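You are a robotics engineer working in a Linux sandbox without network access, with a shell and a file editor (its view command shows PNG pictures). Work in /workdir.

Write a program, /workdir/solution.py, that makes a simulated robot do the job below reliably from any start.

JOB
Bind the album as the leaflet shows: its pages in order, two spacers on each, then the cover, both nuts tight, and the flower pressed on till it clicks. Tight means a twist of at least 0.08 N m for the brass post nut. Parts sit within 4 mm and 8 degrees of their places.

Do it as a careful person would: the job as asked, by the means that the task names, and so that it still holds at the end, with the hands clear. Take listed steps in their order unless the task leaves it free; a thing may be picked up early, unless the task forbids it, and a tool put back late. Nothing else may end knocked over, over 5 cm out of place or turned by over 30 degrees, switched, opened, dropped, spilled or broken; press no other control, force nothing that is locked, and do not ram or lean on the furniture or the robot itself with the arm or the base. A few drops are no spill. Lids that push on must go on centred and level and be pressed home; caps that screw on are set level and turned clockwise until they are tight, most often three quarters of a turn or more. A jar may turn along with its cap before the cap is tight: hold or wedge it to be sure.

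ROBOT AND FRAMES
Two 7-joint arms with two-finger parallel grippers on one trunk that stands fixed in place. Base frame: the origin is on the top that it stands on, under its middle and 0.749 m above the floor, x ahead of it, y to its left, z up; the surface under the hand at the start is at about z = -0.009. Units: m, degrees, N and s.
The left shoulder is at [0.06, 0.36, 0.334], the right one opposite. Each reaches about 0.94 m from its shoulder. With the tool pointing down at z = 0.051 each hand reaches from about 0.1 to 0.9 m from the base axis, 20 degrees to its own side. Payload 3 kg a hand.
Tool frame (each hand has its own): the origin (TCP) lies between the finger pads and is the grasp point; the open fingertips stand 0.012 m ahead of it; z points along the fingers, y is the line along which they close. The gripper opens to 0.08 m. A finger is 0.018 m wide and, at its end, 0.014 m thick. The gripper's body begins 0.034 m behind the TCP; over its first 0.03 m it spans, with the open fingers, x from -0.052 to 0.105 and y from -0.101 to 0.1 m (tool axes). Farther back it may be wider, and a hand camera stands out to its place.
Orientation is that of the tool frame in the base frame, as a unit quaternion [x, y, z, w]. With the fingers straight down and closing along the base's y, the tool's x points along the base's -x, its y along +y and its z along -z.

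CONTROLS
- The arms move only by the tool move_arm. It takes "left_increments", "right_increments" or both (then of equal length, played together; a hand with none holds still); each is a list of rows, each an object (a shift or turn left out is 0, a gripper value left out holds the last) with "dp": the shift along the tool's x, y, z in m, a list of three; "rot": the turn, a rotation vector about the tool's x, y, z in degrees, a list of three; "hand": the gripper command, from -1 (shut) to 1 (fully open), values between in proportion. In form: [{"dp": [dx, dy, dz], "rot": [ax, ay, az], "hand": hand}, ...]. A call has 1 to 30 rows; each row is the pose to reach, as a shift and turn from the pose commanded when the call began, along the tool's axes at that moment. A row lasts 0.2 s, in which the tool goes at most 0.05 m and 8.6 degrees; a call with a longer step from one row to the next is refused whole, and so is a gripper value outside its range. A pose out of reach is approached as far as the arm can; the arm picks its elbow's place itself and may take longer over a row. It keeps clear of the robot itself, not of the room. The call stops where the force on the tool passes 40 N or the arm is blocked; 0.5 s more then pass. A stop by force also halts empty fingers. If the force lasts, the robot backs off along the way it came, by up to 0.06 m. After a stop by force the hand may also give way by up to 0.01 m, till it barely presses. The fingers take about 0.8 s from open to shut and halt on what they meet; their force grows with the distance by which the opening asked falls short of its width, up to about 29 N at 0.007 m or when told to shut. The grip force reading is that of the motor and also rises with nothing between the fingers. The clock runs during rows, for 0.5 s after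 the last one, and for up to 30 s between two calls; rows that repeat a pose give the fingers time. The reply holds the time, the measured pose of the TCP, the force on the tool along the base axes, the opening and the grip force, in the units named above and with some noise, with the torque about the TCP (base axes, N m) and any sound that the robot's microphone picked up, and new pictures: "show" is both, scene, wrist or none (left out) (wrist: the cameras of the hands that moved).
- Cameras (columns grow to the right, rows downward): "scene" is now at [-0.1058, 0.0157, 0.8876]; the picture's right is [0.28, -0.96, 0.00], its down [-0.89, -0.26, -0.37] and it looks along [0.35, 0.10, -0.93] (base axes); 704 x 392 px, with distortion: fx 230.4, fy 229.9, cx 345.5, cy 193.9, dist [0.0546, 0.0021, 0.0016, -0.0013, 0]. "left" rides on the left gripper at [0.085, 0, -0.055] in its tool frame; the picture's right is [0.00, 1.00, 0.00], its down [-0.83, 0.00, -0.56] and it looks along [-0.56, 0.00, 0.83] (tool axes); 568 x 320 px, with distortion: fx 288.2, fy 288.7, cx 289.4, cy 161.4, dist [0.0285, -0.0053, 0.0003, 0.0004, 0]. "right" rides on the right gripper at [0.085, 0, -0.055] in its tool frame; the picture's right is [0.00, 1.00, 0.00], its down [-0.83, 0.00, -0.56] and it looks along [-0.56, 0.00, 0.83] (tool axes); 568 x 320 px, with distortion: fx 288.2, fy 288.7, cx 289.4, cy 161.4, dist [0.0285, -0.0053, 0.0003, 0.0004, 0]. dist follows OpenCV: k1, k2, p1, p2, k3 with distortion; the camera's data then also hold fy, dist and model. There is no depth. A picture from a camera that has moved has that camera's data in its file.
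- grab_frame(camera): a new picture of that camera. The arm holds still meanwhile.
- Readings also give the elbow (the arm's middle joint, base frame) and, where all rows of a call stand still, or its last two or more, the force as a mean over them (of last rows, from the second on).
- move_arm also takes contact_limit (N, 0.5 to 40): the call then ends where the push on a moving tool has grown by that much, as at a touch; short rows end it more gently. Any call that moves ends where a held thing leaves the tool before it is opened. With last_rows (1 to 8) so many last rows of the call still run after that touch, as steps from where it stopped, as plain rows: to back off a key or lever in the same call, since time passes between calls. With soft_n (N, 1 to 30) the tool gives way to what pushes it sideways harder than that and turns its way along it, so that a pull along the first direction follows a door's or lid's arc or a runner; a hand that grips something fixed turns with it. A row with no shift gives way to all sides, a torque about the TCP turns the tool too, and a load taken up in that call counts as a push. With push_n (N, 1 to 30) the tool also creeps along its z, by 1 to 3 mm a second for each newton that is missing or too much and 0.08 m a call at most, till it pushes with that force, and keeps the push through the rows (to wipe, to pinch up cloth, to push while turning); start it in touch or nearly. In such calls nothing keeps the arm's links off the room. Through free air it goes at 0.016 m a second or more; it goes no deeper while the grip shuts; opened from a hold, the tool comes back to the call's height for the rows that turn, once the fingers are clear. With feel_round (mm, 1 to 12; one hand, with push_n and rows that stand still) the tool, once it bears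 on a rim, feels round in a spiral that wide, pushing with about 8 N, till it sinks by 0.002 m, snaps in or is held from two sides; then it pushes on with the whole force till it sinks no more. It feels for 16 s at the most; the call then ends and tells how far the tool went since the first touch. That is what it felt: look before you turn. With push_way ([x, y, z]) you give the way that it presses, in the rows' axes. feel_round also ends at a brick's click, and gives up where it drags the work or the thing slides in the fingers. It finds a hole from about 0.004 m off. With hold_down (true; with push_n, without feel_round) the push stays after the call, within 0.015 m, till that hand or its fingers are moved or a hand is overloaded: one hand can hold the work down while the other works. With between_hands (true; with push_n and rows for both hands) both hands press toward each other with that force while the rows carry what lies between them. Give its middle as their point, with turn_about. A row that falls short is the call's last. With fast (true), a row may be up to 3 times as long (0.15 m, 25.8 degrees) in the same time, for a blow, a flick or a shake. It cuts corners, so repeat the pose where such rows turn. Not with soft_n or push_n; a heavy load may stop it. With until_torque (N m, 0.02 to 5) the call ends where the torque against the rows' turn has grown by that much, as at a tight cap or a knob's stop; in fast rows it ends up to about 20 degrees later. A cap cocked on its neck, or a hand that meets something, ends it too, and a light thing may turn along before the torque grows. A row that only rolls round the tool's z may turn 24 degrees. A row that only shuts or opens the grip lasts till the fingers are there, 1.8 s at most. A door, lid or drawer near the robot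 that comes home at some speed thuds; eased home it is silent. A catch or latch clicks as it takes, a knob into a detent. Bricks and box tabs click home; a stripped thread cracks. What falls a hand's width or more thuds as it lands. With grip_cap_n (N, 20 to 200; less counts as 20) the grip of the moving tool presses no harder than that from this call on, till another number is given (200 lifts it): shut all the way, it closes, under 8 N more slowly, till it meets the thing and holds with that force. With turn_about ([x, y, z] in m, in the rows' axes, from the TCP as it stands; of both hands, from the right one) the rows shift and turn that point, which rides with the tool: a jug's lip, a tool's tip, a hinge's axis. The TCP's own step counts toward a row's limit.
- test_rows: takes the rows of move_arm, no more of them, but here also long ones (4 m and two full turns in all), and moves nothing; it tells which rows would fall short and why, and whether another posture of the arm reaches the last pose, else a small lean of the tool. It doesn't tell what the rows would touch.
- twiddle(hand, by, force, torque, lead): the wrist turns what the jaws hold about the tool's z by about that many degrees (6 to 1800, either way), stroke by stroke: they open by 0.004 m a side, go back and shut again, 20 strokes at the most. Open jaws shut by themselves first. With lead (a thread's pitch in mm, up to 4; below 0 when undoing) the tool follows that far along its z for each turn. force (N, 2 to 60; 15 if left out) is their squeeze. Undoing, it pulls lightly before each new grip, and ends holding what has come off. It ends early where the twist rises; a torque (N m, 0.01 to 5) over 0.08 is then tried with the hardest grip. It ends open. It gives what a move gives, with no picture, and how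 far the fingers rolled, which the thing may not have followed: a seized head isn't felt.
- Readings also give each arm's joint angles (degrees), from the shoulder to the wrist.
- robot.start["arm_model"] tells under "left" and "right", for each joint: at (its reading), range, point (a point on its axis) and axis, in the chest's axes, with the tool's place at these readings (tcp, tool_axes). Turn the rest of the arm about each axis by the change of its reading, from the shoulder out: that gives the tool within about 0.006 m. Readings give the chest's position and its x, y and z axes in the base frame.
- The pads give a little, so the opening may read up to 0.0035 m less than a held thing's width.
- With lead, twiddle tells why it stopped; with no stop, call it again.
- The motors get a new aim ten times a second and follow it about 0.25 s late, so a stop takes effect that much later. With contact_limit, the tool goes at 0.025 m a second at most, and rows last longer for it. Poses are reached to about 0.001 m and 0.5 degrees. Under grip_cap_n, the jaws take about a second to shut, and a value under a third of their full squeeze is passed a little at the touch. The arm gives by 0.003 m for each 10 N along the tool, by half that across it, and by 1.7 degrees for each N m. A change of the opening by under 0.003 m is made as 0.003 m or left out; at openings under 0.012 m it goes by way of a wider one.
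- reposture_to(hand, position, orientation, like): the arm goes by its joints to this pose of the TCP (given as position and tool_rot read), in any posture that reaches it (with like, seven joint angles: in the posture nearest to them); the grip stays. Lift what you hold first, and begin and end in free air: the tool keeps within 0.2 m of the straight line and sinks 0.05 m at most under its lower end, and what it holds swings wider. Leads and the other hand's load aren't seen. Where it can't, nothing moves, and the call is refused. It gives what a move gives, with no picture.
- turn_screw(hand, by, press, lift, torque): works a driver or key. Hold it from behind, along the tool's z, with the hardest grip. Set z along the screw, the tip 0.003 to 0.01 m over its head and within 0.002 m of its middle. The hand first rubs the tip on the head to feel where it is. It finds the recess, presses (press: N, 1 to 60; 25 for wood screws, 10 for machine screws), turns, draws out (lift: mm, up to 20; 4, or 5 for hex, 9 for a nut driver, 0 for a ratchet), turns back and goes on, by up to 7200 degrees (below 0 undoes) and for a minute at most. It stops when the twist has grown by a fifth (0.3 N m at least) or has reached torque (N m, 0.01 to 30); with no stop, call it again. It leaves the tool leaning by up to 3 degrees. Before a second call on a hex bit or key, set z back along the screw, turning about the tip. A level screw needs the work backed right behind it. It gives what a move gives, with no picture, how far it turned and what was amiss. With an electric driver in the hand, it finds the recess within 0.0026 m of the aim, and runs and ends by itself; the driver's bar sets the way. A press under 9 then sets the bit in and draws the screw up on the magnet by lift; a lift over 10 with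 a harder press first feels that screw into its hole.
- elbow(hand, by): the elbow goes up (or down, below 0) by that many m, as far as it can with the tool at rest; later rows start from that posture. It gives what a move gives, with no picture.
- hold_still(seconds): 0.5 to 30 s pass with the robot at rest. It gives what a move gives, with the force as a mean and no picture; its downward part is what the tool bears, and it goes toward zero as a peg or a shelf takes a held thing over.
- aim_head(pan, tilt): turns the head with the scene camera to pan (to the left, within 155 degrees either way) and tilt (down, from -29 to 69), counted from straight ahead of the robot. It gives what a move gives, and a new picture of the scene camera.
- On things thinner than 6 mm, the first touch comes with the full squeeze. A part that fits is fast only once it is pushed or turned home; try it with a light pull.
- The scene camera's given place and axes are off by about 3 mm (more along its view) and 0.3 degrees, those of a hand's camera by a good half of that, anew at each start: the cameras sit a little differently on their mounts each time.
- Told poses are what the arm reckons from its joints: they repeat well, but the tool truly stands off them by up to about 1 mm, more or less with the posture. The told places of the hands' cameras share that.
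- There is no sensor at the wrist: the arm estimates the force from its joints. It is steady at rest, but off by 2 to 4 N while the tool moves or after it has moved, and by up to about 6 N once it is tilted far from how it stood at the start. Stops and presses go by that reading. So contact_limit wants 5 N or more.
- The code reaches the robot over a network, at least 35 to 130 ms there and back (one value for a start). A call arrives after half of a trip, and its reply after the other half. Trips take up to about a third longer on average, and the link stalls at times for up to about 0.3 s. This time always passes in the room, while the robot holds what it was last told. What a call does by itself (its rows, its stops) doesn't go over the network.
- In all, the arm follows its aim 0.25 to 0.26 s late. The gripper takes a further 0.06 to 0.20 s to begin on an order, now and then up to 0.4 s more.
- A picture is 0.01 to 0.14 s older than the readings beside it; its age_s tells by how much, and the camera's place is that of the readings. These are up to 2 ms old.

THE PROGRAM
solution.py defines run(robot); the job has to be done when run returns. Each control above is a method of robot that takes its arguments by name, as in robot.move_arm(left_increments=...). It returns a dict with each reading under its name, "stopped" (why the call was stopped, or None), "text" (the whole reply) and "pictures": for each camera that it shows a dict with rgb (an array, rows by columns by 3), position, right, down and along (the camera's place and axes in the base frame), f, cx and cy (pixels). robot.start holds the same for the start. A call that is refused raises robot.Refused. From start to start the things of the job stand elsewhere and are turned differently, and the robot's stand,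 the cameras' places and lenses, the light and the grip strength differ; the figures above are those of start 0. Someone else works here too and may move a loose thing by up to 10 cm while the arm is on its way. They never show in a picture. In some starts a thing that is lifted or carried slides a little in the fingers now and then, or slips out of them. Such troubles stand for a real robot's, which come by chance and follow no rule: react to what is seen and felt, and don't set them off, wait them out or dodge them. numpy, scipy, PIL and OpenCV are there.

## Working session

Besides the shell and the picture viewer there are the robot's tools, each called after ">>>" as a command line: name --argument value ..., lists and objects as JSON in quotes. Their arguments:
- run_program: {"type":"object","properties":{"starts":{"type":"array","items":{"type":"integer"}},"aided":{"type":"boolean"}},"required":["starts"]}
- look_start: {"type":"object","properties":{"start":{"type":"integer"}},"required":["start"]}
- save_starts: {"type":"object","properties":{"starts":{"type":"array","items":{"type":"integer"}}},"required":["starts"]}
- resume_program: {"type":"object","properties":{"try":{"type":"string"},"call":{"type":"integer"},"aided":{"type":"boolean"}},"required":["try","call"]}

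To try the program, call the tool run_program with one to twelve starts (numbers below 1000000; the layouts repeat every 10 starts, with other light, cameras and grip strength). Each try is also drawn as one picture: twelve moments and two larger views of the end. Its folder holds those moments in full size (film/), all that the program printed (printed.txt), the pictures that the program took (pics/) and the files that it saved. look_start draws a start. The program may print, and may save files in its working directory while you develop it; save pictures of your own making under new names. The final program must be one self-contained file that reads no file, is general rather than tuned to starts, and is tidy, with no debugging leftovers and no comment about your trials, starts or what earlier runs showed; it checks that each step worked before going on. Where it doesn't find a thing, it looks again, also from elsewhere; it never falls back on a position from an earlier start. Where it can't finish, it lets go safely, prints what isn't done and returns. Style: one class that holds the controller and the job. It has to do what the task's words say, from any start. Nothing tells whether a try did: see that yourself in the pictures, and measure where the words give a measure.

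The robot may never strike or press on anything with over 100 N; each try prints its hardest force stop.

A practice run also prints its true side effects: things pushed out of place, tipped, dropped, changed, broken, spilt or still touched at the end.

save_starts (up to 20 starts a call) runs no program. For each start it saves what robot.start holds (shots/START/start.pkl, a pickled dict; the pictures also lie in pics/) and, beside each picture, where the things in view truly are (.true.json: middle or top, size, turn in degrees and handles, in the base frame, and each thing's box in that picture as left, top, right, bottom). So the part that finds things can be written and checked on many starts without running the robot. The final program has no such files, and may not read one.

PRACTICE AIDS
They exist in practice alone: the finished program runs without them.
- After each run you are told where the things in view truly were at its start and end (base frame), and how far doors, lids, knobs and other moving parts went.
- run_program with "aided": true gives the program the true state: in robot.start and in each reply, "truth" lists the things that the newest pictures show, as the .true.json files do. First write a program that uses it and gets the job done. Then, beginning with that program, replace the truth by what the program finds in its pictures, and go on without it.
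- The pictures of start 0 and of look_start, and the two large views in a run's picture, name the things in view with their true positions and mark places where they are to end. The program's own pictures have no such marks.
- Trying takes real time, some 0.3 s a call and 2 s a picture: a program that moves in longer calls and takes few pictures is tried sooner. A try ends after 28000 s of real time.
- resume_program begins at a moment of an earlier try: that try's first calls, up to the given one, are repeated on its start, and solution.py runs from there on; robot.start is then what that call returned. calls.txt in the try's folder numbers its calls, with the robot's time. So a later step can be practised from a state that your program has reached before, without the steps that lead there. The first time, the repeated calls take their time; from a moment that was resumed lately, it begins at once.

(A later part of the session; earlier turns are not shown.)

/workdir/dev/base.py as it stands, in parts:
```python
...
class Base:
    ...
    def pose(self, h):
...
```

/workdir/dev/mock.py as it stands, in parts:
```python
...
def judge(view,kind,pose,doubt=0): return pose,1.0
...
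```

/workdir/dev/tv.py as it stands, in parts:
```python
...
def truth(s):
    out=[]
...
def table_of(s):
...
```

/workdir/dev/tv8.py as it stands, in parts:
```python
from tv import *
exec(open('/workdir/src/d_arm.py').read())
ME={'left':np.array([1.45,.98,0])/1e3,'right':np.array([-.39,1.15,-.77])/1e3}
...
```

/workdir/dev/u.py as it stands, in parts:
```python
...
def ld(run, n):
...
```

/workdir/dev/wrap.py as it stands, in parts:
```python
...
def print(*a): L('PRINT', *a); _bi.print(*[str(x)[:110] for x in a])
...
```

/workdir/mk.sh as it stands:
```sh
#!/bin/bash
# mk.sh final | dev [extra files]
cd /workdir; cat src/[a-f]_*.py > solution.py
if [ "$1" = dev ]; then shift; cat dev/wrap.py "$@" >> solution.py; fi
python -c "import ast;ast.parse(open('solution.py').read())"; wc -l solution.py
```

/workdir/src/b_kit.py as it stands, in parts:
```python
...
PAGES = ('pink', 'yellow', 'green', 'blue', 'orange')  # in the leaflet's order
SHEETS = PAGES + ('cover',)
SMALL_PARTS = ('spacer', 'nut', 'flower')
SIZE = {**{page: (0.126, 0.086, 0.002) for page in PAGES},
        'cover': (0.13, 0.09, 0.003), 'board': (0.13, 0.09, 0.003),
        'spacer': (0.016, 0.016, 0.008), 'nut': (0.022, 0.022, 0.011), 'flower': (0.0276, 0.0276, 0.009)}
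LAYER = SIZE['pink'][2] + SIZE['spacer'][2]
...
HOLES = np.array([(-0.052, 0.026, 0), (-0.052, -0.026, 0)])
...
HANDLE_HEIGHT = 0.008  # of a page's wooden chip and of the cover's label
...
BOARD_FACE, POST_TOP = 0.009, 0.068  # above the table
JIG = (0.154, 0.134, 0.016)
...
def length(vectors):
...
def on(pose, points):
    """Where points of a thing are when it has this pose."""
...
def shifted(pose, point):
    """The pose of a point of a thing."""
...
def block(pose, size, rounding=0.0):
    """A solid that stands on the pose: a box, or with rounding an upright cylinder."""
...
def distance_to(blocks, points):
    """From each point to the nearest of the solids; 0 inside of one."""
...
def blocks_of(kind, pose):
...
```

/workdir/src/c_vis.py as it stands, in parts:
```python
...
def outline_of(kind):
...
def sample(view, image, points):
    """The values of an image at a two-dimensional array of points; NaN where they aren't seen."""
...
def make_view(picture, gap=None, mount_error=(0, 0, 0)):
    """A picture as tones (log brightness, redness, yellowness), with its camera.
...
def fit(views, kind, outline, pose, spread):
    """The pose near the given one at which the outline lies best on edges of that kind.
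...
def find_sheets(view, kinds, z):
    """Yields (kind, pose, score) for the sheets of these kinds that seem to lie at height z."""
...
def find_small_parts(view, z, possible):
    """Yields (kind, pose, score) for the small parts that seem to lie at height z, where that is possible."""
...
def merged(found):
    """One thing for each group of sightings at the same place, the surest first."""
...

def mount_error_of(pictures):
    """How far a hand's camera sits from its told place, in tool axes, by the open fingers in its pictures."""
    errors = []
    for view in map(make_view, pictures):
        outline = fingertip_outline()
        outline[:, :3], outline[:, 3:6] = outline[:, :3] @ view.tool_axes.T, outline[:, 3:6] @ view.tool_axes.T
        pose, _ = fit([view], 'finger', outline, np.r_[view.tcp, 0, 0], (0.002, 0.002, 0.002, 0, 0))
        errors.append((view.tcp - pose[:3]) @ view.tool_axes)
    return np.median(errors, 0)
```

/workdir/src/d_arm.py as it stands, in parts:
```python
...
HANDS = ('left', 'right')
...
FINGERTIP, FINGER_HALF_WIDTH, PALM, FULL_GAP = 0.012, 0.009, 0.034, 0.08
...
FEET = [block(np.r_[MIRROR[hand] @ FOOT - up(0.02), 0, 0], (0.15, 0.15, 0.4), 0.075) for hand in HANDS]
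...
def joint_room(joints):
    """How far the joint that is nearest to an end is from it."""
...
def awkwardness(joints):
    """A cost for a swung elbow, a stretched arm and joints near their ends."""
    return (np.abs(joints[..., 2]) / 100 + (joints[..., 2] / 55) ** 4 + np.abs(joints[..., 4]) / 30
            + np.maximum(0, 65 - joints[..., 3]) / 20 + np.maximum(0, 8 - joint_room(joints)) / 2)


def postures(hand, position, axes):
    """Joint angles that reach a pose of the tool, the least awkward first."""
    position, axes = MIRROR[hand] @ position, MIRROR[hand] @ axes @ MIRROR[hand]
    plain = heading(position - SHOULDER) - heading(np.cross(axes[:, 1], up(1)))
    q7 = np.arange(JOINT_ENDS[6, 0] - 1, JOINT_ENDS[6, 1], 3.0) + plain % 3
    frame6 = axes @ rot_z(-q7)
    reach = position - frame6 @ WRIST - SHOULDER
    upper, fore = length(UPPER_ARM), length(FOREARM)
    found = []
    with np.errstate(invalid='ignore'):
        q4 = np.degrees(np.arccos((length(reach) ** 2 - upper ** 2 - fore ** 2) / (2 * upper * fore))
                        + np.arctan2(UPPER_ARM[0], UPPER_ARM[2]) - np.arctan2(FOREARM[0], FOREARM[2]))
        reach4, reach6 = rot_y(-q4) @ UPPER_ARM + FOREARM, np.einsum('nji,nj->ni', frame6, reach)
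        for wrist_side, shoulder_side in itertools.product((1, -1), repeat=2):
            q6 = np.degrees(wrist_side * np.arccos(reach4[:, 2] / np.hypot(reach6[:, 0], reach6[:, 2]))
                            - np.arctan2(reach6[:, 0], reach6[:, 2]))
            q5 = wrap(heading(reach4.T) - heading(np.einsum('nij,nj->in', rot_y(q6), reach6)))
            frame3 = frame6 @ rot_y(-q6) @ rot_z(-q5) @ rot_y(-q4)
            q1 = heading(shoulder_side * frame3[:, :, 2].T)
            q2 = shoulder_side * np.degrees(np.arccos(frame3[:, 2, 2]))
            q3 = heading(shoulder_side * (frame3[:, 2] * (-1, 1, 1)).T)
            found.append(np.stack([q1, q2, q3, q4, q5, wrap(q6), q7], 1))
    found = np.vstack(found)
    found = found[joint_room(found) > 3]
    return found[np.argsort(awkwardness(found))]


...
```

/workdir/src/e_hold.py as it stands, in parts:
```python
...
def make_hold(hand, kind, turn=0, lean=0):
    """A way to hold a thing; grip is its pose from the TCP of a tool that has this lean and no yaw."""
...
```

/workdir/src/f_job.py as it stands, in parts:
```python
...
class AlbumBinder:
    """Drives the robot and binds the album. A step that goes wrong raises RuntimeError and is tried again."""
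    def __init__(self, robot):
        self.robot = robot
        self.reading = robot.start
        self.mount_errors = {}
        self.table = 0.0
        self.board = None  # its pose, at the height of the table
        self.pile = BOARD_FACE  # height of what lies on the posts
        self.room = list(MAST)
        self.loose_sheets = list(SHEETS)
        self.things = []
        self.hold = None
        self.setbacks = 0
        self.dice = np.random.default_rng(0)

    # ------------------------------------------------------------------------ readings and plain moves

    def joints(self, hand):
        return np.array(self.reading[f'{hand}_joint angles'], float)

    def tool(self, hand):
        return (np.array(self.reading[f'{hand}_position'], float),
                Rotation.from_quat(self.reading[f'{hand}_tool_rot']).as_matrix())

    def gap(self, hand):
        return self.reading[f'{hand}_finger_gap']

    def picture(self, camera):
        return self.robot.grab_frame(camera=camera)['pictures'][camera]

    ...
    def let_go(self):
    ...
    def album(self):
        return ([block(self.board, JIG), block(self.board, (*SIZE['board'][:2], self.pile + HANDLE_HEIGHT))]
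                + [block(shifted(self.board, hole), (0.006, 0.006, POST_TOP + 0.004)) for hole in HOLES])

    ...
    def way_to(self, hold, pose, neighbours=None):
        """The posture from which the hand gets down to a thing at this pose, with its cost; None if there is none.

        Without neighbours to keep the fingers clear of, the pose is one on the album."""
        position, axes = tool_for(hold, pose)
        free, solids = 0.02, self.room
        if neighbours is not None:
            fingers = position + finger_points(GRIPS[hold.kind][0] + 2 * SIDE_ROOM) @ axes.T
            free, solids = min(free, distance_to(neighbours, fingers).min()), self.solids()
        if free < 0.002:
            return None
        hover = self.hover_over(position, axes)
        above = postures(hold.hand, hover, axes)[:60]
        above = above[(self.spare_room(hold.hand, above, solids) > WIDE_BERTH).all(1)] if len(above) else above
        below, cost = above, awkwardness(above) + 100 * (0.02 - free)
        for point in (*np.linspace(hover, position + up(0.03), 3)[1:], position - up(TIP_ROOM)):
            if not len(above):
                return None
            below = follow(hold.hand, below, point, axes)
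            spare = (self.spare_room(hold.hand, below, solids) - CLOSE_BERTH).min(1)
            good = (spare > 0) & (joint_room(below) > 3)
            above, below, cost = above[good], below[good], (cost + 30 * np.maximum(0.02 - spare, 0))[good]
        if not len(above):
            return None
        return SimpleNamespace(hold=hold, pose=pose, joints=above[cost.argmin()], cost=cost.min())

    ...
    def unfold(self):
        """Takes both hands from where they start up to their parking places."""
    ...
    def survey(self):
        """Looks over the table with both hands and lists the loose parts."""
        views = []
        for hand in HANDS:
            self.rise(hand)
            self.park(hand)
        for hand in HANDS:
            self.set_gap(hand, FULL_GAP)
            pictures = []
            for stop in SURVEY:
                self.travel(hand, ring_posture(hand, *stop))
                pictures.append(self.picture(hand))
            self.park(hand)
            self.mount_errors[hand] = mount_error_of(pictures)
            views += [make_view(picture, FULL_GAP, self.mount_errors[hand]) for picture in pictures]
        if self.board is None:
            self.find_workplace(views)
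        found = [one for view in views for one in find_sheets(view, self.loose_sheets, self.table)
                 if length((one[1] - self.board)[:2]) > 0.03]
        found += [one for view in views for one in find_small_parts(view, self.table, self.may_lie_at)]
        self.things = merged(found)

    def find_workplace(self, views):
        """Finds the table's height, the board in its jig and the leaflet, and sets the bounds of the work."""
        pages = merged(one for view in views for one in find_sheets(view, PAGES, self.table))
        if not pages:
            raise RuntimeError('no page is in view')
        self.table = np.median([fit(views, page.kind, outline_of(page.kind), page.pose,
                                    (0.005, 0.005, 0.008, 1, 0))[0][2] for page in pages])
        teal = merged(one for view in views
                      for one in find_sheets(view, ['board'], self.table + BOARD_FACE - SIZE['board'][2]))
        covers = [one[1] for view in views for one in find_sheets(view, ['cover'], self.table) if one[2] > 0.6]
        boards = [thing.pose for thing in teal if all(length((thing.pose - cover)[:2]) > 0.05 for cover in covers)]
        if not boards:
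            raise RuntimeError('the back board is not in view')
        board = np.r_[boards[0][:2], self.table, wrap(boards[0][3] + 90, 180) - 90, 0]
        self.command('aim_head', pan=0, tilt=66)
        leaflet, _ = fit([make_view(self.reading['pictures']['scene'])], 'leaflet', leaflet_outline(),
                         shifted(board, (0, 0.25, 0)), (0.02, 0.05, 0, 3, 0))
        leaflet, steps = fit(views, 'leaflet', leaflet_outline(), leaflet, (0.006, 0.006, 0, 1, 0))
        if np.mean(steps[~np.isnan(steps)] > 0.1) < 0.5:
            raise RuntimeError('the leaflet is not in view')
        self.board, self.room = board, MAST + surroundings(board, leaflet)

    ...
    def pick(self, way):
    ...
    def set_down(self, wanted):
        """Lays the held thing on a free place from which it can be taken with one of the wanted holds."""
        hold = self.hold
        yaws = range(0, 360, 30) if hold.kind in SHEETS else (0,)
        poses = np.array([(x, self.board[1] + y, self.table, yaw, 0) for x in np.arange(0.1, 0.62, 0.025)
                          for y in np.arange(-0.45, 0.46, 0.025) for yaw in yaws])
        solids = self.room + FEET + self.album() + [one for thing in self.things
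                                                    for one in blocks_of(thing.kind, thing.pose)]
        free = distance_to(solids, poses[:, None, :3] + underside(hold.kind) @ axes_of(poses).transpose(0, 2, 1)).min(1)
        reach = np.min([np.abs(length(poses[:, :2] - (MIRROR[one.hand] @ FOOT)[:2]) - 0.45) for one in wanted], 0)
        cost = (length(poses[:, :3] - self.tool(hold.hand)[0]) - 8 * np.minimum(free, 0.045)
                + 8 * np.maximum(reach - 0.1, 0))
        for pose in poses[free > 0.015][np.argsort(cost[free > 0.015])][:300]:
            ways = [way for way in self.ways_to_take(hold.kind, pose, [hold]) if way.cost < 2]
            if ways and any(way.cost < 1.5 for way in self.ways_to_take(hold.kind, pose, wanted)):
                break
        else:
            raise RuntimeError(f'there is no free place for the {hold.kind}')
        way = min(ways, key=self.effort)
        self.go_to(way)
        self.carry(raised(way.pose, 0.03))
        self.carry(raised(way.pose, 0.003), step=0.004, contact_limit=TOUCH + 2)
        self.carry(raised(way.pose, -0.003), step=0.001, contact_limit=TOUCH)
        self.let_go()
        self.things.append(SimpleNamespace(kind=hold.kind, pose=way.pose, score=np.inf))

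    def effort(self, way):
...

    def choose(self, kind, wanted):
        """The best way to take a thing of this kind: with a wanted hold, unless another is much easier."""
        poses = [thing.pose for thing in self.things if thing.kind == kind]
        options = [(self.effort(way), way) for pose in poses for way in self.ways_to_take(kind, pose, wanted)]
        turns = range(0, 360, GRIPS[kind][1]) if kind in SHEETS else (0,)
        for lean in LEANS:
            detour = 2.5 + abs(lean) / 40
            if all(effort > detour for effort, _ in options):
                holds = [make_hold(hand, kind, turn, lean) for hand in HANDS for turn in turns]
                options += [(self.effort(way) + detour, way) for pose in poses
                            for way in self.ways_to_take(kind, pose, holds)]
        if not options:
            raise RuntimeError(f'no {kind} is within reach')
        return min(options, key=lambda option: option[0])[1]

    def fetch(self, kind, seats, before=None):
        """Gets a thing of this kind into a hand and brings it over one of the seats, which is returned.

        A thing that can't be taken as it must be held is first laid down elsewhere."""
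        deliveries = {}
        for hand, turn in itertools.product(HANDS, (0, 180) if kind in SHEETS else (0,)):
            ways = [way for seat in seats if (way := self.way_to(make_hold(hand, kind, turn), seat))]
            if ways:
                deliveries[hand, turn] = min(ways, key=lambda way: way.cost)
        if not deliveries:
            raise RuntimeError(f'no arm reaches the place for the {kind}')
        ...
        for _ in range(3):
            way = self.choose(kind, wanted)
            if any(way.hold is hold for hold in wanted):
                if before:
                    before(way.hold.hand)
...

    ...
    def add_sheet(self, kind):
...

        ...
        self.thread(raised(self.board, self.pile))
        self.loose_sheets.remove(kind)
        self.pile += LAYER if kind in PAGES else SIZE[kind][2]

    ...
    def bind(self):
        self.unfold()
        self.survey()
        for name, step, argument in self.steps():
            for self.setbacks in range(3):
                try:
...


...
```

```bash
cd /workdir; python - <<'E'
p='/workdir/src/d_arm.py'; s=open(p).read()
s=s.replace("found = found[joint_room(found) > 3]","found = found[joint_room(found) > 1.5]")
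s=s.replace("np.maximum(0, 8 - joint_room(joints)) / 2","np.maximum(0, 7 - joint_room(joints)) / 2")
open(p,'w').write(s)
p='/workdir/src/f_job.py'; s=open(p).read()
s=s.replace("(joint_room(below) > 3)","(joint_room(below) > 1.5)")
s=s.replace('''        return ([block(self.board, JIG), block(self.board, (*SIZE['board'][:2], self.pile + HANDLE_HEIGHT))]
                + [block(shifted(self.board, hole), (0.006, 0.006, POST_TOP + 0.004)) for hole in HOLES])''','''        return ([block(self.board, JIG), block(self.board, (*SIZE['board'][:2], self.pile))]
                + [block(shifted(self.board, hole), (0.006, 0.006, POST_TOP)) for hole in HOLES])''')
s=s.replace("self.pile += LAYER if kind in PAGES else SIZE[kind][2]","self.pile += SIZE[kind][2] + HANDLE_HEIGHT")
s=s.replace("        self.pile = BOARD_FACE  # height of what lies on the posts","        self.pile = BOARD_FACE  # height of the album so far, up to the top of the last sheet's handle")
s=s.replace('''    def choose(self, kind, wanted):
        """The best way to take a thing of this kind: with a wanted hold, unless another is much easier."""
        poses = [thing.pose for thing in self.things if thing.kind == kind]
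''','''    def choose(self, kind, poses, wanted=()):
        """The best way to take one of these things, if any: with a wanted hold, unless another is much easier."""
''')
s=s.replace('''        if not options:
            raise RuntimeError(f'no {kind} is within reach')
        return min(options, key=lambda option: option[0])[1]
''','''        return min(options, key=lambda option: option[0])[1] if options else None

    def clear_album(self):
        """Moves aside the parts that the growing album would put out of reach."""
        for thing in [thing for thing in self.things if length((thing.pose - self.board)[:2]) < 0.2]:
            pile, self.pile = self.pile, FULL_PILE
            hemmed_in = not self.choose(thing.kind, [thing.pose])
            self.pile = pile
            if hemmed_in and (way := self.choose(thing.kind, [thing.pose])):
                self.pick(way)
                self.set_down([make_hold(hand, thing.kind) for hand in HANDS])
''')
s=s.replace('''            way = self.choose(kind, wanted)
''','''            way = self.choose(kind, [thing.pose for thing in self.things if thing.kind == kind], wanted)
            if not way:
                raise RuntimeError(f'no {kind} is within reach')
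''')
s=s.replace("        self.unfold()\n        self.survey()\n","        self.unfold()\n        self.survey()\n        self.clear_album()\n")
s=s.replace('''        solids = self.room + FEET + self.album() + [one for thing in self.things
                                                    for one in blocks_of(thing.kind, thing.pose)]
''','''        solids = self.room + FEET + [block(self.board, np.add(JIG, 0.06))]
        solids += [one for thing in self.things for one in blocks_of(thing.kind, thing.pose)]
''')
s=s.replace("        self.things = merged(found)\n","        self.things = [thing for thing in merged(found) if thing.score > (0.4 if thing.kind in SHEETS else 1.0)]\n")
open(p,'w').write(s)
p='/workdir/src/b_kit.py'; s=open(p).read()
s=s.replace("JIG = (","COVER_FACE = BOARD_FACE + len(PAGES) * LAYER + SIZE['cover'][2]\nFULL_PILE = COVER_FACE + HANDLE_HEIGHT\nJIG = (")
open(p,'w').write(s)
E
cd dev; export OMP_NUM_THREADS=1 OPENBLAS_NUM_THREADS=1; (timeout 550 python mock.py 2 9 7 > /tmp/m1 2>&1 &  timeout 550 python mock.py 6 8 > /tmp/m2 2>&1; wait); cat /tmp/m1 /tmp/m2 | tail -60
cat > sv.py <<'E'
# offline survey on saved pictures
import sys,time,glob
exec(''.join(open(f).read() for f in sorted(glob.glob('/workdir/src/[a-f]_*.py'))))
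import tv; from u import ld
np.set_printoptions(suppress=True,linewidth=220,precision=3,legacy='1.25')
class S(AlbumBinder):
    def __init__(s,n):
        AlbumBinder.__init__(s,SimpleNamespace(start={})); s.pics={h:[ld(f'007_start{n}',f'{h}{k}')['pic'] for k in range(6)] for h in HANDS}; s.reading={'pictures':{'scene':ld(f'007_start{n}','scene0')['pic']}}
    def picture(s,h): return s.pics[h].pop(0)
    rise=park=set_gap=travel=command=lambda *a,**k:None
for n in map(int,sys.argv[1:]):
    t=time.time(); s=S(n); s.survey(); T=tv.truth(n)
    b=[p for k,p in T if k=='board'][0]
    print(n,'cpu %.0f'%(time.time()-t),'table %.4f'%s.table,tv.table_of(n),'board',(s.board-b)[[0,1,3]],'missing',[(k,p[:2]) for k,p in T if k not in('board','leaflet') and not any(x.kind==k and length((x.pose-p)[:2])<.006 for x in s.things)],'false',[(x.kind,x.pose[:2],round(x.score,2)) for x in s.things if not any(x.kind==k and length((x.pose-p)[:2])<.006 for k,p in T)],flush=True)
E
(python sv.py 10 11 12 13 14 > /tmp/m1 2>&1 & python sv.py 15 16 17 18 19 > /tmp/m2 2>&1; wait); cat /tmp/m1 /tmp/m2
```

```text
L 2 cpu 50 rep 83 spa:l(0.2) > pin:l(0.9) spa:r(0.0) spa:r(0.0) yel:l/28(0.3) > yel:l(0.0) spa:r(0.1) spa:r(0.0) gre:l(0.2) spa:r(0.0) spa:r(0.0) blu:l60/28(0.3) > blu:l(0.0) spa:l(0.0) > spa:r(0.0) spa:r(2.7) ora:r(3.3) spa:l(0.4) > spa:r(0.0) spa:l/53(2.9) > spa:r(0.0) cov:r180(0.3)
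L 9 cpu 97 rep 92 pin:r90/-15(0.4) > pin:l180(0.0) spa:r(0.0) spa:r(0.0) yel:l180(0.0) spa:r(0.8) spa:l(1.5) gre:r60(0.0) > gre:l180(0.0) spa:l/15(0.4) > spa:l(0.0) spa:r/28(0.2) > spa:r(0.0) blu:r90(0.0) > blu:l(0.0) spa:r/28(0.1) > spa:r(0.0) spa:r/38(0.4) > spa:r(0.0) ora:l180(0.1) spa:l/15(0.9) > spa:l(0.1) spa:r/38(2.4) > spa:r(0.0) cov:r180(0.0)
L 7 cpu 63 rep 76 pin:l(0.0) spa:l(0.0) spa:r(0.0) yel:l216/53(0.6) > yel:l(0.0) spa:l(0.0) spa:r(0.0) gre:l(0.0) spa:l(0.2) spa:r(0.2) blu:l330/38(0.2) > blu:l(0.0) spa:l(1.0) spa:l/-15(0.6) > spa:r(0.0) ora:r90/15(0.4) > ora:r(0.0) spa:l/-15(0.5) > spa:l(1.1) spa:l/38(0.3) > spa:r(0.6) cov:r180(0.0)
L 6 cpu 74 rep 68 spa:l(1.8) > pin:l270(0.0) > pin:l(0.0) spa:l(0.0) spa:l(0.0) yel:l216/46(0.7) > yel:l180(0.0) spa:l(0.0) spa:l(2.0) gre:l(0.0) spa:r(0.0) > spa:l(0.0) spa:l/15(0.6) > spa:l(0.0) blu:l(0.0) spa:r/-15(0.0) > spa:l(0.0) spa:l/38(0.4) > spa:l(0.0) ora:l(2.4) spa:l/53(1.1) > spa:l(0.0) spa:l/28(2.8) > spa:l(0.0) cov:l(0.3)
L 8 cpu 78 rep 68 pin:l(0.0) spa:l(0.2) spa:l(0.1) yel:l180(0.9) spa:r(0.3) spa:r(0.8) gre:r180/15(0.2) > gre:r180(0.0) spa:r(0.9) spa:l/-15(0.4) > spa:l(0.0) blu:l(0.0) spa:l/-15(0.6) > spa:l(0.0) spa:r/38(0.1) > spa:r(0.0) ora:l180/38(0.2) > ora:l180(0.0) spa:r/38(0.2) > spa:r(0.0) spa:r/38(0.4) > spa:r(0.0) cov:r/15(0.9) > cov:r180(0.0)
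10 cpu 38 table -0.0064 -0.005 board [0.002 0.001 0.19 ] missing [] false [('spacer', array([ 0.331, -0.246]), 3.93), ('spacer', array([ 0.339, -0.289]), 3.03), ('nut', array([0.02 , 0.152]), 2.61), ('spacer', array([0.065, 0.006]), 2.6), ('nut', array([0.343, 0.332]), 2.13), ('nut', array([0.081, 0.243]), 2.0), ('nut', array([0.085, 0.159]), 1.87), ('spacer', array([ 0.403, -0.41 ]), 1.67), ('spacer', array([ 0.34 , -0.404]), 1.67), ('nut', array([0.309, 0.304]), 1.53), ('nut', array([0.1  , 0.244]), 1.47), ('spacer', array([0.42 , 0.768]), 1.43), ('spacer', array([ 0.238, -0.425]), 1.4), ('spacer', array([0.546, 0.783]), 1.33), ('spacer', array([ 0.4  , -0.458]), 1.3), ('spacer', array([ 0.008, -0.448]), 1.23), ('spacer', array([ 0.225, -0.063]), 1.17), ('nut', array([0.285, 0.342]), 1.1), ('spacer', array([0.375, 0.763]), 1.03), ('spacer', array([0.358, 0.761]), 1.03)]
11 cpu 43 table -0.0009 -0.002 board [-0.     0.     0.055] missing [] false [('spacer', array([ 0.453, -0.401]), 3.92), ('nut', array([0.382, 0.183]), 3.83), ('nut', array([0.407, 0.099]), 3.52), ('spacer', array([0.386, 0.082]), 3.47), ('nut', array([0.324, 0.159]), 2.87), ('spacer', array([0.406, 0.545]), 2.47), ('spacer', array([0.387, 0.546]), 2.27), ('spacer', array([0.59 , 0.532]), 2.2), ('spacer', array([0.699, 0.525]), 2.17), ('nut', array([0.345, 0.08 ]), 2.17), ('nut', array([ 0.181, -0.004]), 2.03), ('spacer', array([0.725, 0.244]), 1.89), ('spacer', array([ 0.224, -0.664]), 1.77), ('nut', array([0.362, 0.177]), 1.73), ('spacer', array([0.623, 0.53 ]), 1.7), ('spacer', array([0.337, 0.549]), 1.67), ('spacer', array([0.555, 0.534]), 1.67), ('spacer', array([0.433, 0.543]), 1.64), ('spacer', array([0.365, 0.14 ]), 1.57), ('spacer', array([0.606, 0.531]), 1.47), ('nut', array([ 0.209, -0.044]),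 1.47), ('spacer', array([0.298, 0.295]), 1.47), ('spacer', array([ 0.233, -0.008]), 1.43), ('spacer', array([0.079, 0.567]), 1.43), ('nut', array([0.264, 0.304]), 1.43), ('nut', array([0.257, 0.321]), 1.33), ('spacer', array([ 0.057, -0.012]), 1.27), ('spacer', array([ 0.24 , -0.038]), 1.23), ('spacer', array([ 0.377, -0.669]), 1.23), ('nut', array([0.354, 0.062]), 1.23), ('spacer', array([ 0.283, -0.618]), 1.13)]
12 cpu 38 table -0.0054 -0.005 board [0.001 0.001 0.236] missing [] false [('spacer', array([ 0.346, -0.277]), 4.97), ('nut', array([0.281, 0.452]), 3.97), ('nut', array([0.392, 0.431]), 3.07), ('spacer', array([ 0.32 , -0.244]), 2.93), ('spacer', array([0.294, 0.343]), 2.73), ('nut', array([0.28 , 0.364]), 2.33), ('nut', array([0.207, 0.299]), 2.27), ('nut', array([ 0.392, -0.015]), 1.87), ('spacer', array([ 0.686, -0.216]), 1.87), ('nut', array([0.292, 0.318]), 1.7), ('nut', array([0.281, 0.475]), 1.67), ('nut', array([0.411, 0.451]), 1.6), ('spacer', array([ 0.42, -0.39]), 1.57), ('flower', array([0.397, 0.394]), 1.53), ('nut', array([0.31 , 0.311]), 1.48), ('nut', array([0.197, 0.356]), 1.4), ('nut', array([ 0.401, -0.439]), 1.17), ('spacer', array([ 0.299, -0.377]), 1.1)]
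13 cpu 34 table -0.0076 -0.008 board [ 0.002  0.001 -0.568] missing [] false [('spacer', array([ 0.056, -0.005]), 7.22), ('nut', array([0.463, 0.435]), 3.27), ('spacer', array([0.283, 0.455]), 3.1), ('nut', array([0.469, 0.397]), 3.09), ('spacer', array([ 0.397, -0.186]), 3.0), ('nut', array([0.278, 0.481]), 2.47), ('spacer', array([ 0.442, -0.182]), 2.0), ('nut', array([0.477, 0.496]), 1.53), ('nut', array([0.183, 0.45 ]), 1.4), ('spacer', array([0.442, 0.39 ]), 1.33), ('nut', array([0.294, 0.432]), 1.2), ('nut', array([0.273, 0.432]), 1.2), ('spacer', array([ 0.202, -0.307]), 1.13), ('spacer', array([ 0.342, -0.386]), 1.07), ('spacer', array([ 0.245, -0.292]), 1.03)]
14 cpu 34 table -0.0047 -0.007 board [-0.     0.    -0.165] missing [] false [('nut', array([0.166, 0.406]), 2.47), ('spacer', array([0.299, 0.493]), 2.37), ('nut', array([0.229, 0.458]), 2.1), ('nut', array([0.314, 0.509]), 2.07), ('spacer', array([ 0.532, -0.151]), 2.0), ('spacer', array([ 0.498, -0.128]), 1.97), ('spacer', array([ 0.053, -0.016]), 1.93), ('nut', array([0.315, 0.482]), 1.93), ('spacer', array([0.342, 0.436]), 1.63), ('nut', array([0.139, 0.651]), 1.61), ('nut', array([0.357, 0.486]), 1.6), ('spacer', array([0.193, 0.405]), 1.53), ('spacer', array([ 0.063, -0.002]), 1.53), ('nut', array([0.242, 0.446]), 1.43), ('nut', array([0.199, 0.372]), 1.33), ('nut', array([0.116, 0.665]), 1.29)]
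15 cpu 43 table -0.0070 -0.008 board [0.    0.004 0.328] missing [] false [('nut', array([0.471, 0.327]), 4.23), ('spacer', array([ 0.427, -0.337]), 3.2), ('nut', array([0.296, 0.438]), 3.0), ('nut', array([0.267, 0.084]), 2.68), ('nut', array([0.47 , 0.353]), 2.63), ('nut', array([0.307, 0.184]), 2.3), ('spacer', array([ 0.427, -0.384]), 2.0), ('nut', array([0.435, 0.121]), 1.97), ('nut', array([0.289, 0.183]), 1.93), ('nut', array([0.317, 0.102]), 1.9), ('spacer', array([0.286, 0.086]), 1.9), ('spacer', array([ 0.421, -0.647]), 1.82), ('spacer', array([0.382, 0.568]), 1.8), ('nut', array([0.273, 0.39 ]), 1.8), ('nut', array([0.269, 0.187]), 1.8), ('spacer', array([0.672, 0.564]), 1.77), ('spacer', array([0.699, 0.565]), 1.77), ('spacer', array([0.449, 0.392]), 1.47), ('nut', array([0.461, 0.391]), 1.43), ('spacer', array([0.588, 0.566]), 1.37), ('nut', array([0.318, 0.084]), 1.3), ('spacer', array([ 0.319, -0.597]), 1.2), ('nut', array([0.441, 0.078]), 1.19), ('spacer', array([ 0.261, -0.602]), 1.1)]
16 cpu 33 table -0.0038 -0.004 board [0.001 0.001 0.386] missing [] false [('spacer', array([ 0.421, -0.058]), 6.83), ('spacer', array([ 0.38 , -0.048]), 4.27), ('nut', array([0.449, 0.223]), 3.73), ('nut', array([0.392, 0.618]), 2.3), ('nut', array([0.181, 0.513]), 2.1), ('nut', array([0.259, 0.799]), 2.03), ('nut', array([0.215, 0.413]), 2.03), ('nut', array([0.22 , 0.581]), 2.03), ('nut', array([0.165, 0.413]), 1.91), ('nut', array([0.26, 0.74]), 1.87), ('spacer', array([ 0.057, -0.014]), 1.87), ('spacer', array([0.177, 0.417]), 1.8), ('nut', array([0.394, 0.097]), 1.63), ('spacer', array([-0.056,  0.266]), 1.62), ('nut', array([0.169, 0.433]), 1.57), ('spacer', array([0.221, 0.63 ]), 1.47), ('spacer', array([0.192, 0.442]), 1.43), ('nut', array([0.379, 0.586]), 1.37),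 ('nut', array([0.219, 0.502]), 1.13)]
17 cpu 39 table -0.0061 -0.006 board [-0.001  0.002  0.139] missing [] false [('spacer', array([ 0.369, -0.274]), 3.0), ('nut', array([0.211, 0.296]), 2.77), ('nut', array([0.164, 0.157]), 2.5), ('spacer', array([0.229, 0.319]), 2.4), ('nut', array([0.284, 0.357]), 2.17), ('spacer', array([ 0.417, -0.261]), 2.0), ('spacer', array([0.195, 0.319]), 2.0), ('nut', array([0.291, 0.323]), 1.93), ('spacer', array([ 0.447, -0.399]), 1.87), ('spacer', array([ 0.02 , -0.449]), 1.73), ('spacer', array([ 0.439, -0.444]), 1.73), ('spacer', array([ 0.386, -0.395]), 1.73), ('spacer', array([ 0.278, -0.023]), 1.73), ('spacer', array([ 0.436, -0.467]), 1.73), ('spacer', array([-0.066, -0.   ]), 1.67), ('nut', array([0.152, 0.183]), 1.63), ('spacer', array([-0.028, -0.257]), 1.61), ('spacer', array([0.515, 0.775]), 1.59), ('spacer', array([ 0.328, -0.396]), 1.53), ('spacer', array([ 0.388, -0.413]), 1.47), ('spacer', array([0.229, 0.155]), 1.37), ('spacer', array([0.23 , 0.756]), 1.3), ('spacer', array([ 0.283, -0.41 ]), 1.2), ('nut', array([0.203, 0.349]), 1.2), ('spacer', array([ 0.436, -0.39 ]), 1.13), ('spacer', array([ 0.284, -0.456]), 1.1), ('spacer', array([ 0.278, -0.05 ]), 1.03)]
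18 cpu 38 table -0.0074 -0.008 board [0.    0.001 0.15 ] missing [] false [('spacer', array([ 0.383, -0.487]), 3.97), ('spacer', array([0.519, 0.47 ]), 3.4), ('spacer', array([ 0.354, -0.46 ]), 3.17), ('nut', array([0.269, 0.06 ]), 2.64), ('nut', array([ 0.112, -0.127]), 2.13), ('spacer', array([0.35 , 0.465]), 2.1), ('spacer', array([ 0.289, -0.761]), 2.1), ('nut', array([0.28 , 0.311]), 2.07), ('spacer', array([ 0.377, -0.7  ]), 1.77), ('spacer', array([0.671, 0.476]), 1.73), ('spacer', array([-0.064, -0.001]), 1.73), ('nut', array([ 0.109, -0.174]), 1.67), ('spacer', array([0.56, 0.47]), 1.6), ('spacer', array([ 0.332, -0.7  ]), 1.6), ('spacer', array([0.149, 0.455]), 1.57), ('spacer', array([0.437, 0.468]), 1.57), ('spacer', array([0.631, 0.474]), 1.5), ('spacer', array([0.474, 0.466]), 1.5), ('spacer', array([0.235, 0.294]), 1.5), ('nut', array([ 0.023, -0.184]), 1.4), ('spacer', array([ 0.44 , -0.752]), 1.37), ('spacer', array([0.074, 0.453]), 1.37), ('nut', array([ 0.024, -0.149]), 1.31), ('spacer', array([ 0.116, -0.16 ]), 1.27), ('spacer', array([0.263, 0.462]), 1.23), ('spacer', array([0.503, 0.465]), 1.23), ('spacer', array([ 0.278, -0.702]), 1.07)]
19 cpu 39 table -0.0037 -0.004 board [-0.     0.002 -0.668] missing [] false [('spacer', array([0.478, 0.45 ]), 5.03), ('nut', array([ 0.078, -0.047]), 4.9), ('spacer', array([0.421, 0.445]), 4.3), ('nut', array([ 0.32 , -0.019]), 3.37), ('nut', array([ 0.166, -0.03 ]), 3.2), ('spacer', array([0.607, 0.458]), 3.13), ('nut', array([0.183, 0.147]), 3.0), ('nut', array([ 0.387, -0.006]), 2.87), ('spacer', array([0.448, 0.447]), 2.77), ('spacer', array([ 0.144, -0.053]), 2.7), ('nut', array([ 0.161, -0.088]), 2.37), ('nut', array([0.213, 0.149]), 2.15), ('spacer', array([ 0.166, -0.06 ]), 2.03), ('flower', array([ 0.204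, -0.541]), 2.0), ('spacer', array([0.226, 0.437]), 1.97), ('spacer', array([ 0.565, -0.478]), 1.83), ('spacer', array([0.632, 0.462]), 1.8), ('spacer', array([ 0.403, -0.007]), 1.73), ('spacer', array([ 0.38 , -0.716]), 1.63), ('spacer', array([ 0.116, -0.057]), 1.6), ('spacer', array([0.167, 0.43 ]), 1.53), ('spacer', array([0.509, 0.452]), 1.53), ('spacer', array([0.551, 0.455]), 1.5), ('spacer', array([0.191, 0.433]), 1.43), ('spacer', array([0.372, 0.009]), 1.43), ('nut', array([ 0.08 , -0.089]), 1.43), ('spacer', array([0.539, 0.453]), 1.4), ('spacer', array([0.374, 0.045]), 1.4), ('spacer', array([ 0.337, -0.727]), 1.4), ('spacer', array([0.253, 0.435]), 1.37), ('spacer', array([ 0.284, -0.782]), 1.37), ('spacer', array([0.346, 0.441]), 1.37), ('spacer', array([0.323, 0.44 ]), 1.33), ('spacer', array([0.301, 0.438]), 1.33), ('spacer', array([ 0.439, -0.769]), 1.33), ('spacer', array([0.37 , 0.442]), 1.27), ('spacer', array([0.495, 0.449]), 1.2), ('spacer', array([ 0.441, -0.718]), 1.1), ('spacer', array([ 0.49 , -0.373]), 1.03)]
```

```bash
cd /workdir/dev; export OMP_NUM_THREADS=1 OPENBLAS_NUM_THREADS=1; cat > sv2.py <<'E'
import sys,pickle; a=sys.argv[1:]; sys.argv=sys.argv[:1]
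from sv import *
for n in map(int,a):
    s=S(n); pics={h:list(s.pics[h]) for h in HANDS}; s.survey(); T=tv.truth(n)
    pickle.dump(dict(table=s.table,me=s.mount_errors,things=[(x.kind,x.pose,x.score,any(x.kind==k and length((x.pose-p)[:2])<.006 for k,p in T)) for x in s.things]),open(f'/tmp/sv{n}.pkl','wb'))
E
(python sv2.py 10 11 12 13 14 & python sv2.py 15 16 17 18 19; wait)
cat > sv3.py <<'E'
import sys,pickle; sys.argv=sys.argv[:1]
from sv import *
rows=[]
for n in range(10,20):
    s=S(n); D=pickle.load(open(f'/tmp/sv{n}.pkl','rb')); views=[make_view(p,FULL_GAP,D['me'][h]) for h in HANDS for p in s.pics[h]]
    sheets=[b for k,p,_,_ in D['things'] if k in SHEETS for b in blocks_of(k,p)]
    for k,p,sc,real in D['things']:
        if k in SHEETS: continue
        vs=[v for v in views if np.isfinite(sample(v,v.tones,on(p,2*outline_of(k)[None,:,:3]))).all() and length((v.position-p[:3])[:2])<1.7*(v.position[2]-p[2])]
        vs=sorted(vs,key=lambda v:length(v.position-p[:3]))[:4]
        if not vs: rows.append((n,k,real,0,0,0,0,0,0)); continue
        q,st=fit(vs,k,outline_of(k),p,(.001,.001,.001,10*(k=='flower'),0)); st=st.reshape(len(vs),-1)
        js=[judge(v,k,q,0.0007)[1] for v in vs]
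        rows.append((n,k,real,distance_to(sheets,p[:3])<.003,len(vs),np.mean(js),np.nanmedian(st),np.nanpercentile(np.nanmean(st,0),15),sc))
pickle.dump(rows,open('/tmp/rows.pkl','wb'))
for k in SMALL_PARTS:
    for name,f in (('real',lambda r:r[2]),('false sheet',lambda r:not r[2] and r[3]),('false else',lambda r:not r[2] and not r[3])):
        A=np.array([r[4:] for r in rows if r[1]==k and f(r)],float)
        if len(A): print(k,name,len(A),*[f'{l}={np.percentile(A[:,i],[0,10,50,90,100]).round(2)}' for i,l in enumerate(['nv','judge','med','p15'])])
E
python sv3.py 2>&1 | grep -v Warn | tail -12
```

```text
spacer real 100 nv=[2. 3. 4. 4. 4.] judge=[0.96 1.   1.   1.   1.  ] med=[0.55 0.8  0.99 1.5  1.97] p15=[0.44 0.79 1.   1.38 1.81]
spacer false sheet 45 nv=[2. 3. 4. 4. 4.] judge=[0.19 0.37 0.58 0.81 1.  ] med=[0.02 0.15 0.38 1.34 1.5 ] p15=[-0.2  -0.05  0.06  1.1   1.36]
spacer false else 100 nv=[1.  1.9 3.  4.  4. ] judge=[0.   0.37 0.57 0.82 0.96] med=[0.05 0.09 0.36 0.97 1.87] p15=[-0.12 -0.    0.09  0.39  0.57]
nut real 20 nv=[2. 2. 4. 4. 4.] judge=[0.96 1.   1.   1.   1.  ] med=[0.59 0.6  0.73 0.86 0.95] p15=[0.55 0.57 0.65 0.75 0.84]
nut false sheet 87 nv=[1. 2. 3. 4. 4.] judge=[0.   0.36 0.65 0.75 0.9 ] med=[0.07 0.16 0.41 1.06 1.77] p15=[-0.13 -0.05  0.03  0.21  1.23]
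nut false else 2 nv=[4. 4. 4. 4. 4.] judge=[0.2  0.2  0.2  0.21 0.21] med=[-0.    0.05  0.25  0.46  0.51] p15=[-0.05 -0.    0.18  0.37  0.42]
flower real 9 nv=[2. 2. 4. 4. 4.] judge=[1. 1. 1. 1. 1.] med=[0.48 0.65 0.76 0.9  0.97] p15=[0.43 0.57 0.69 0.85 0.87]
flower false sheet 1 nv=[4. 4. 4. 4. 4.] judge=[0.18 0.18 0.18 0.18 0.18] med=[0.38 0.38 0.38 0.38 0.38] p15=[-0.07 -0.07 -0.07 -0.07 -0.07]
flower false else 1 nv=[2. 2. 2. 2. 2.] judge=[1. 1. 1. 1. 1.] med=[0.67 0.67 0.67 0.67 0.67] p15=[0.63 0.63 0.63 0.63 0.63]
```

```bash
cd /workdir; python - <<'E'
p='/workdir/src/c_vis.py'; s=open(p).read()
s=s.replace('''def mount_error_of''','''def agreement(views, kind, rough):
    """The pose of a small part by the nearest views that show it, and how well they all bear it out."""
    around = on(rough, 2 * outline_of(kind)[None, :, :3])
    views = sorted((view for view in views if np.isfinite(sample(view, view.tones, around)).all()),
                   key=lambda view: length(view.position - rough[:3]))
    views = [view for view in views[:4] if length((view.position - rough[:3])[:2]) < 1.7 * (view.position[2] - rough[2])]
    if not views:
        return rough, 0.0
    pose, _ = fit(views, kind, outline_of(kind), rough, (0.001, 0.001, 0.001, 10 * (kind == 'flower'), 0))
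    return np.r_[pose[:2], rough[2], pose[3:]], np.mean([judge(view, kind, pose, 0.0007)[1] for view in views])


def mount_error_of''')
open(p,'w').write(s)
p='/workdir/src/f_job.py'; s=open(p).read()
a=s.index("        found = [one for view in views for one in find_sheets(view, self.loose_sheets"); b=s.index("    def find_workplace")
s=s[:a]+'''        self.things = []
        kinds = [kind for kind in SHEETS if self.loose[kind]]
        self.keep(thing for thing in merged(one for view in views for one in find_sheets(view, kinds, self.table))
                  if length((thing.pose - self.board)[:2]) > 0.03)
        sheets = [solid for thing in self.things for solid in blocks_of(thing.kind, thing.pose)]
        parts = merged(one for view in views for one in find_small_parts(view, self.table, self.may_lie_at)
                       if one[2] > 0.7)
        for part in parts:
            part.pose, part.score = agreement(views, part.kind, part.pose)
        self.keep(sorted((part for part in parts if part.score > 0.7),
                         key=lambda part: (distance_to(sheets, part.pose[:3]) < 0.002) - part.score))

    def keep(self, things):
        """Lists the first of these things, as many of each kind as are still loose."""
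        for thing in things:
            if sum(other.kind == thing.kind for other in self.things) < self.loose[thing.kind]:
                self.things.append(thing)

'''+s[b:]
s=s.replace("        self.loose_sheets = list(SHEETS)\n","        self.loose = {**dict.fromkeys(SHEETS, 1), 'spacer': 2 * len(PAGES), 'nut': 2, 'flower': 1}\n")
s=s.replace("        self.loose_sheets.remove(kind)\n","")
s=s.replace("        self.let_go()\n        return judge(","        self.let_go()\n        self.loose[hold.kind] -= 1\n        return judge(")
open(p,'w').write(s)
E
./mk.sh dev; cd dev; export OMP_NUM_THREADS=1 OPENBLAS_NUM_THREADS=1; (python sv.py 10 13 > /tmp/m1 2>&1 & python sv.py 18 19 > /tmp/m2 2>&1; wait); cat /tmp/m1 /tmp/m2 | cut -c1-300
```

```text
1192 solution.py
10 cpu 37 table -0.0064 -0.005 board [0.002 0.001 0.19 ] missing [] false []
13 cpu 37 table -0.0076 -0.008 board [ 0.002  0.001 -0.568] missing [] false []
18 cpu 41 table -0.0074 -0.008 board [0.    0.001 0.15 ] missing [] false []
19 cpu 43 table -0.0037 -0.004 board [-0.     0.002 -0.668] missing [] false [('flower', array([ 0.205, -0.54 ]), 1.0)]
```

>>> run_program --starts '[21,25]'

```text
start 21: the program ran to its end; ended at 884 s after 637 calls; force stops 0; side effects: none; picture: runs/010_start21/film.png
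truly, at the start (base frame, m): pink album page middle [0.557, 0.224, -0.003], turned 154.0 degrees; yellow album page middle [0.369, 0.123, -0.003], turned -73.0 degrees; green album page middle [0.463, -0.444, -0.003], turned 105.0 degrees; brown spacer middle [0.493, -0.331, -0.005], turned -4.0 degrees; blue album page middle [0.283, 0.328, -0.003], turned -62.0 degrees; orange album page middle [0.2, -0.021, -0.003], turned -2.0 degrees; teal front cover middle [0.37, -0.267, -0.003], turned -116.0 degrees; brass post nut middle [0.242, -0.31, -0.003], turned 106.0 degrees; brass post nut middle [0.165, -0.1, -0.003], turned -136.0 degrees; white flower middle [0.272, -0.464, -0.004], turned -106.0 degrees; album leaflet middle [0.582, -0.095, 0.124], turned -97.0 degrees; teal back board middle [0.343, -0.066, 0.029], turned -94.0 degrees; brass corner cap middle [0.33, -0.625, -0.003], turned -94.0 degrees
truly, at the end (base frame, m): pink album page middle [0.343, -0.066, 0.005], turned -94.0 degrees; yellow album page middle [0.342, -0.065, 0.015], turned -93.0 degrees; brown spacer middle [0.372, -0.016, 0.047], turned -49.0 degrees; green album page middle [0.343, -0.08, 0.026], turned -93.0 degrees; brown spacer middle [0.32, -0.013, 0.047], turned -154.0 degrees; blue album page middle [0.344, -0.065, 0.036], turned -93.0 degrees; teal front cover middle [0.343, -0.066, 0.057], turned -92.0 degrees; brass post nut middle [0.242, -0.31, -0.003], turned 106.0 degrees; brass post nut middle [0.165, -0.1, -0.003], turned -136.0 degrees; brass corner cap middle [0.275, -0.621, -0.003], turned -94.0 degrees; brass corner cap middle [0.33, -0.625, -0.003], turned -94.0 degrees; white glazed frame middle [0.295, -0.777, -0.003], turned -93.0 degrees; brass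 corner cap middle [0.385, -0.628, -0.003], turned -94.0 degrees

start 25: the program ran to its end; ended at 437 s after 251 calls; force stops 0; side effects: none; picture: runs/010_start25/film.png
truly, at the start (base frame, m): pink album page middle [0.451, 0.35, -0.003], turned 75.0 degrees; yellow album page middle [0.284, 0.134, -0.003], turned -85.0 degrees; green album page middle [0.434, -0.38, -0.003], turned 105.0 degrees; blue album page middle [0.261, 0.414, -0.003], turned 33.0 degrees; orange album page middle [0.419, 0.132, -0.003], turned -92.0 degrees; teal front cover middle [0.203, -0.01, -0.003], turned 1.0 degrees; brass post nut middle [0.373, -0.277, -0.003], turned 84.0 degrees; white flower middle [0.391, -0.23, -0.004], turned -155.0 degrees; album leaflet middle [0.599, -0.077, 0.124], turned -91.0 degrees
truly, at the end (base frame, m): pink album page middle [0.347, -0.047, 0.006], turned -92.0 degrees; yellow album page middle [0.302, 0.075, 0.005], turned -89.0 degrees; green album page middle [0.434, -0.38, -0.003], turned 105.0 degrees; brown spacer middle [0.168, -0.405, -0.004], turned -37.0 degrees; brown spacer middle [0.325, -0.409, -0.004], turned 6.0 degrees; blue album page middle [0.261, 0.414, -0.003], turned 33.0 degrees; brown spacer middle [0.178, -0.206, -0.004], turned 160.0 degrees; orange album page middle [0.419, 0.132, -0.003], turned -92.0 degrees; teal front cover middle [0.203, -0.01, -0.003], turned 1.0 degrees; brass post nut middle [0.373, -0.277, -0.003], turned 84.0 degrees; white flower middle [0.391, -0.23, -0.004], turned -155.0 degrees; oak ink caddy middle [0.246, 0.699, 0.003], turned -91.0 degrees; yellow ink refill middle [0.124, 0.699, 0.022], turned -91.0 degrees; blue ink refill middle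 [0.123, 0.635, 0.022], turned -86.0 degrees; brass corner cap middle [0.257, -0.604, -0.003], turned -91.0 degrees; pink ink refill middle [0.124, 0.763, 0.022], turned -96.0 degrees
the pink page: the pink is no longer where it was
the yellow page: the yellow slipped out of the fingers
the yellow page: no yellow is within reach
the yellow page: no yellow is within reach
Not done: the yellow page
```

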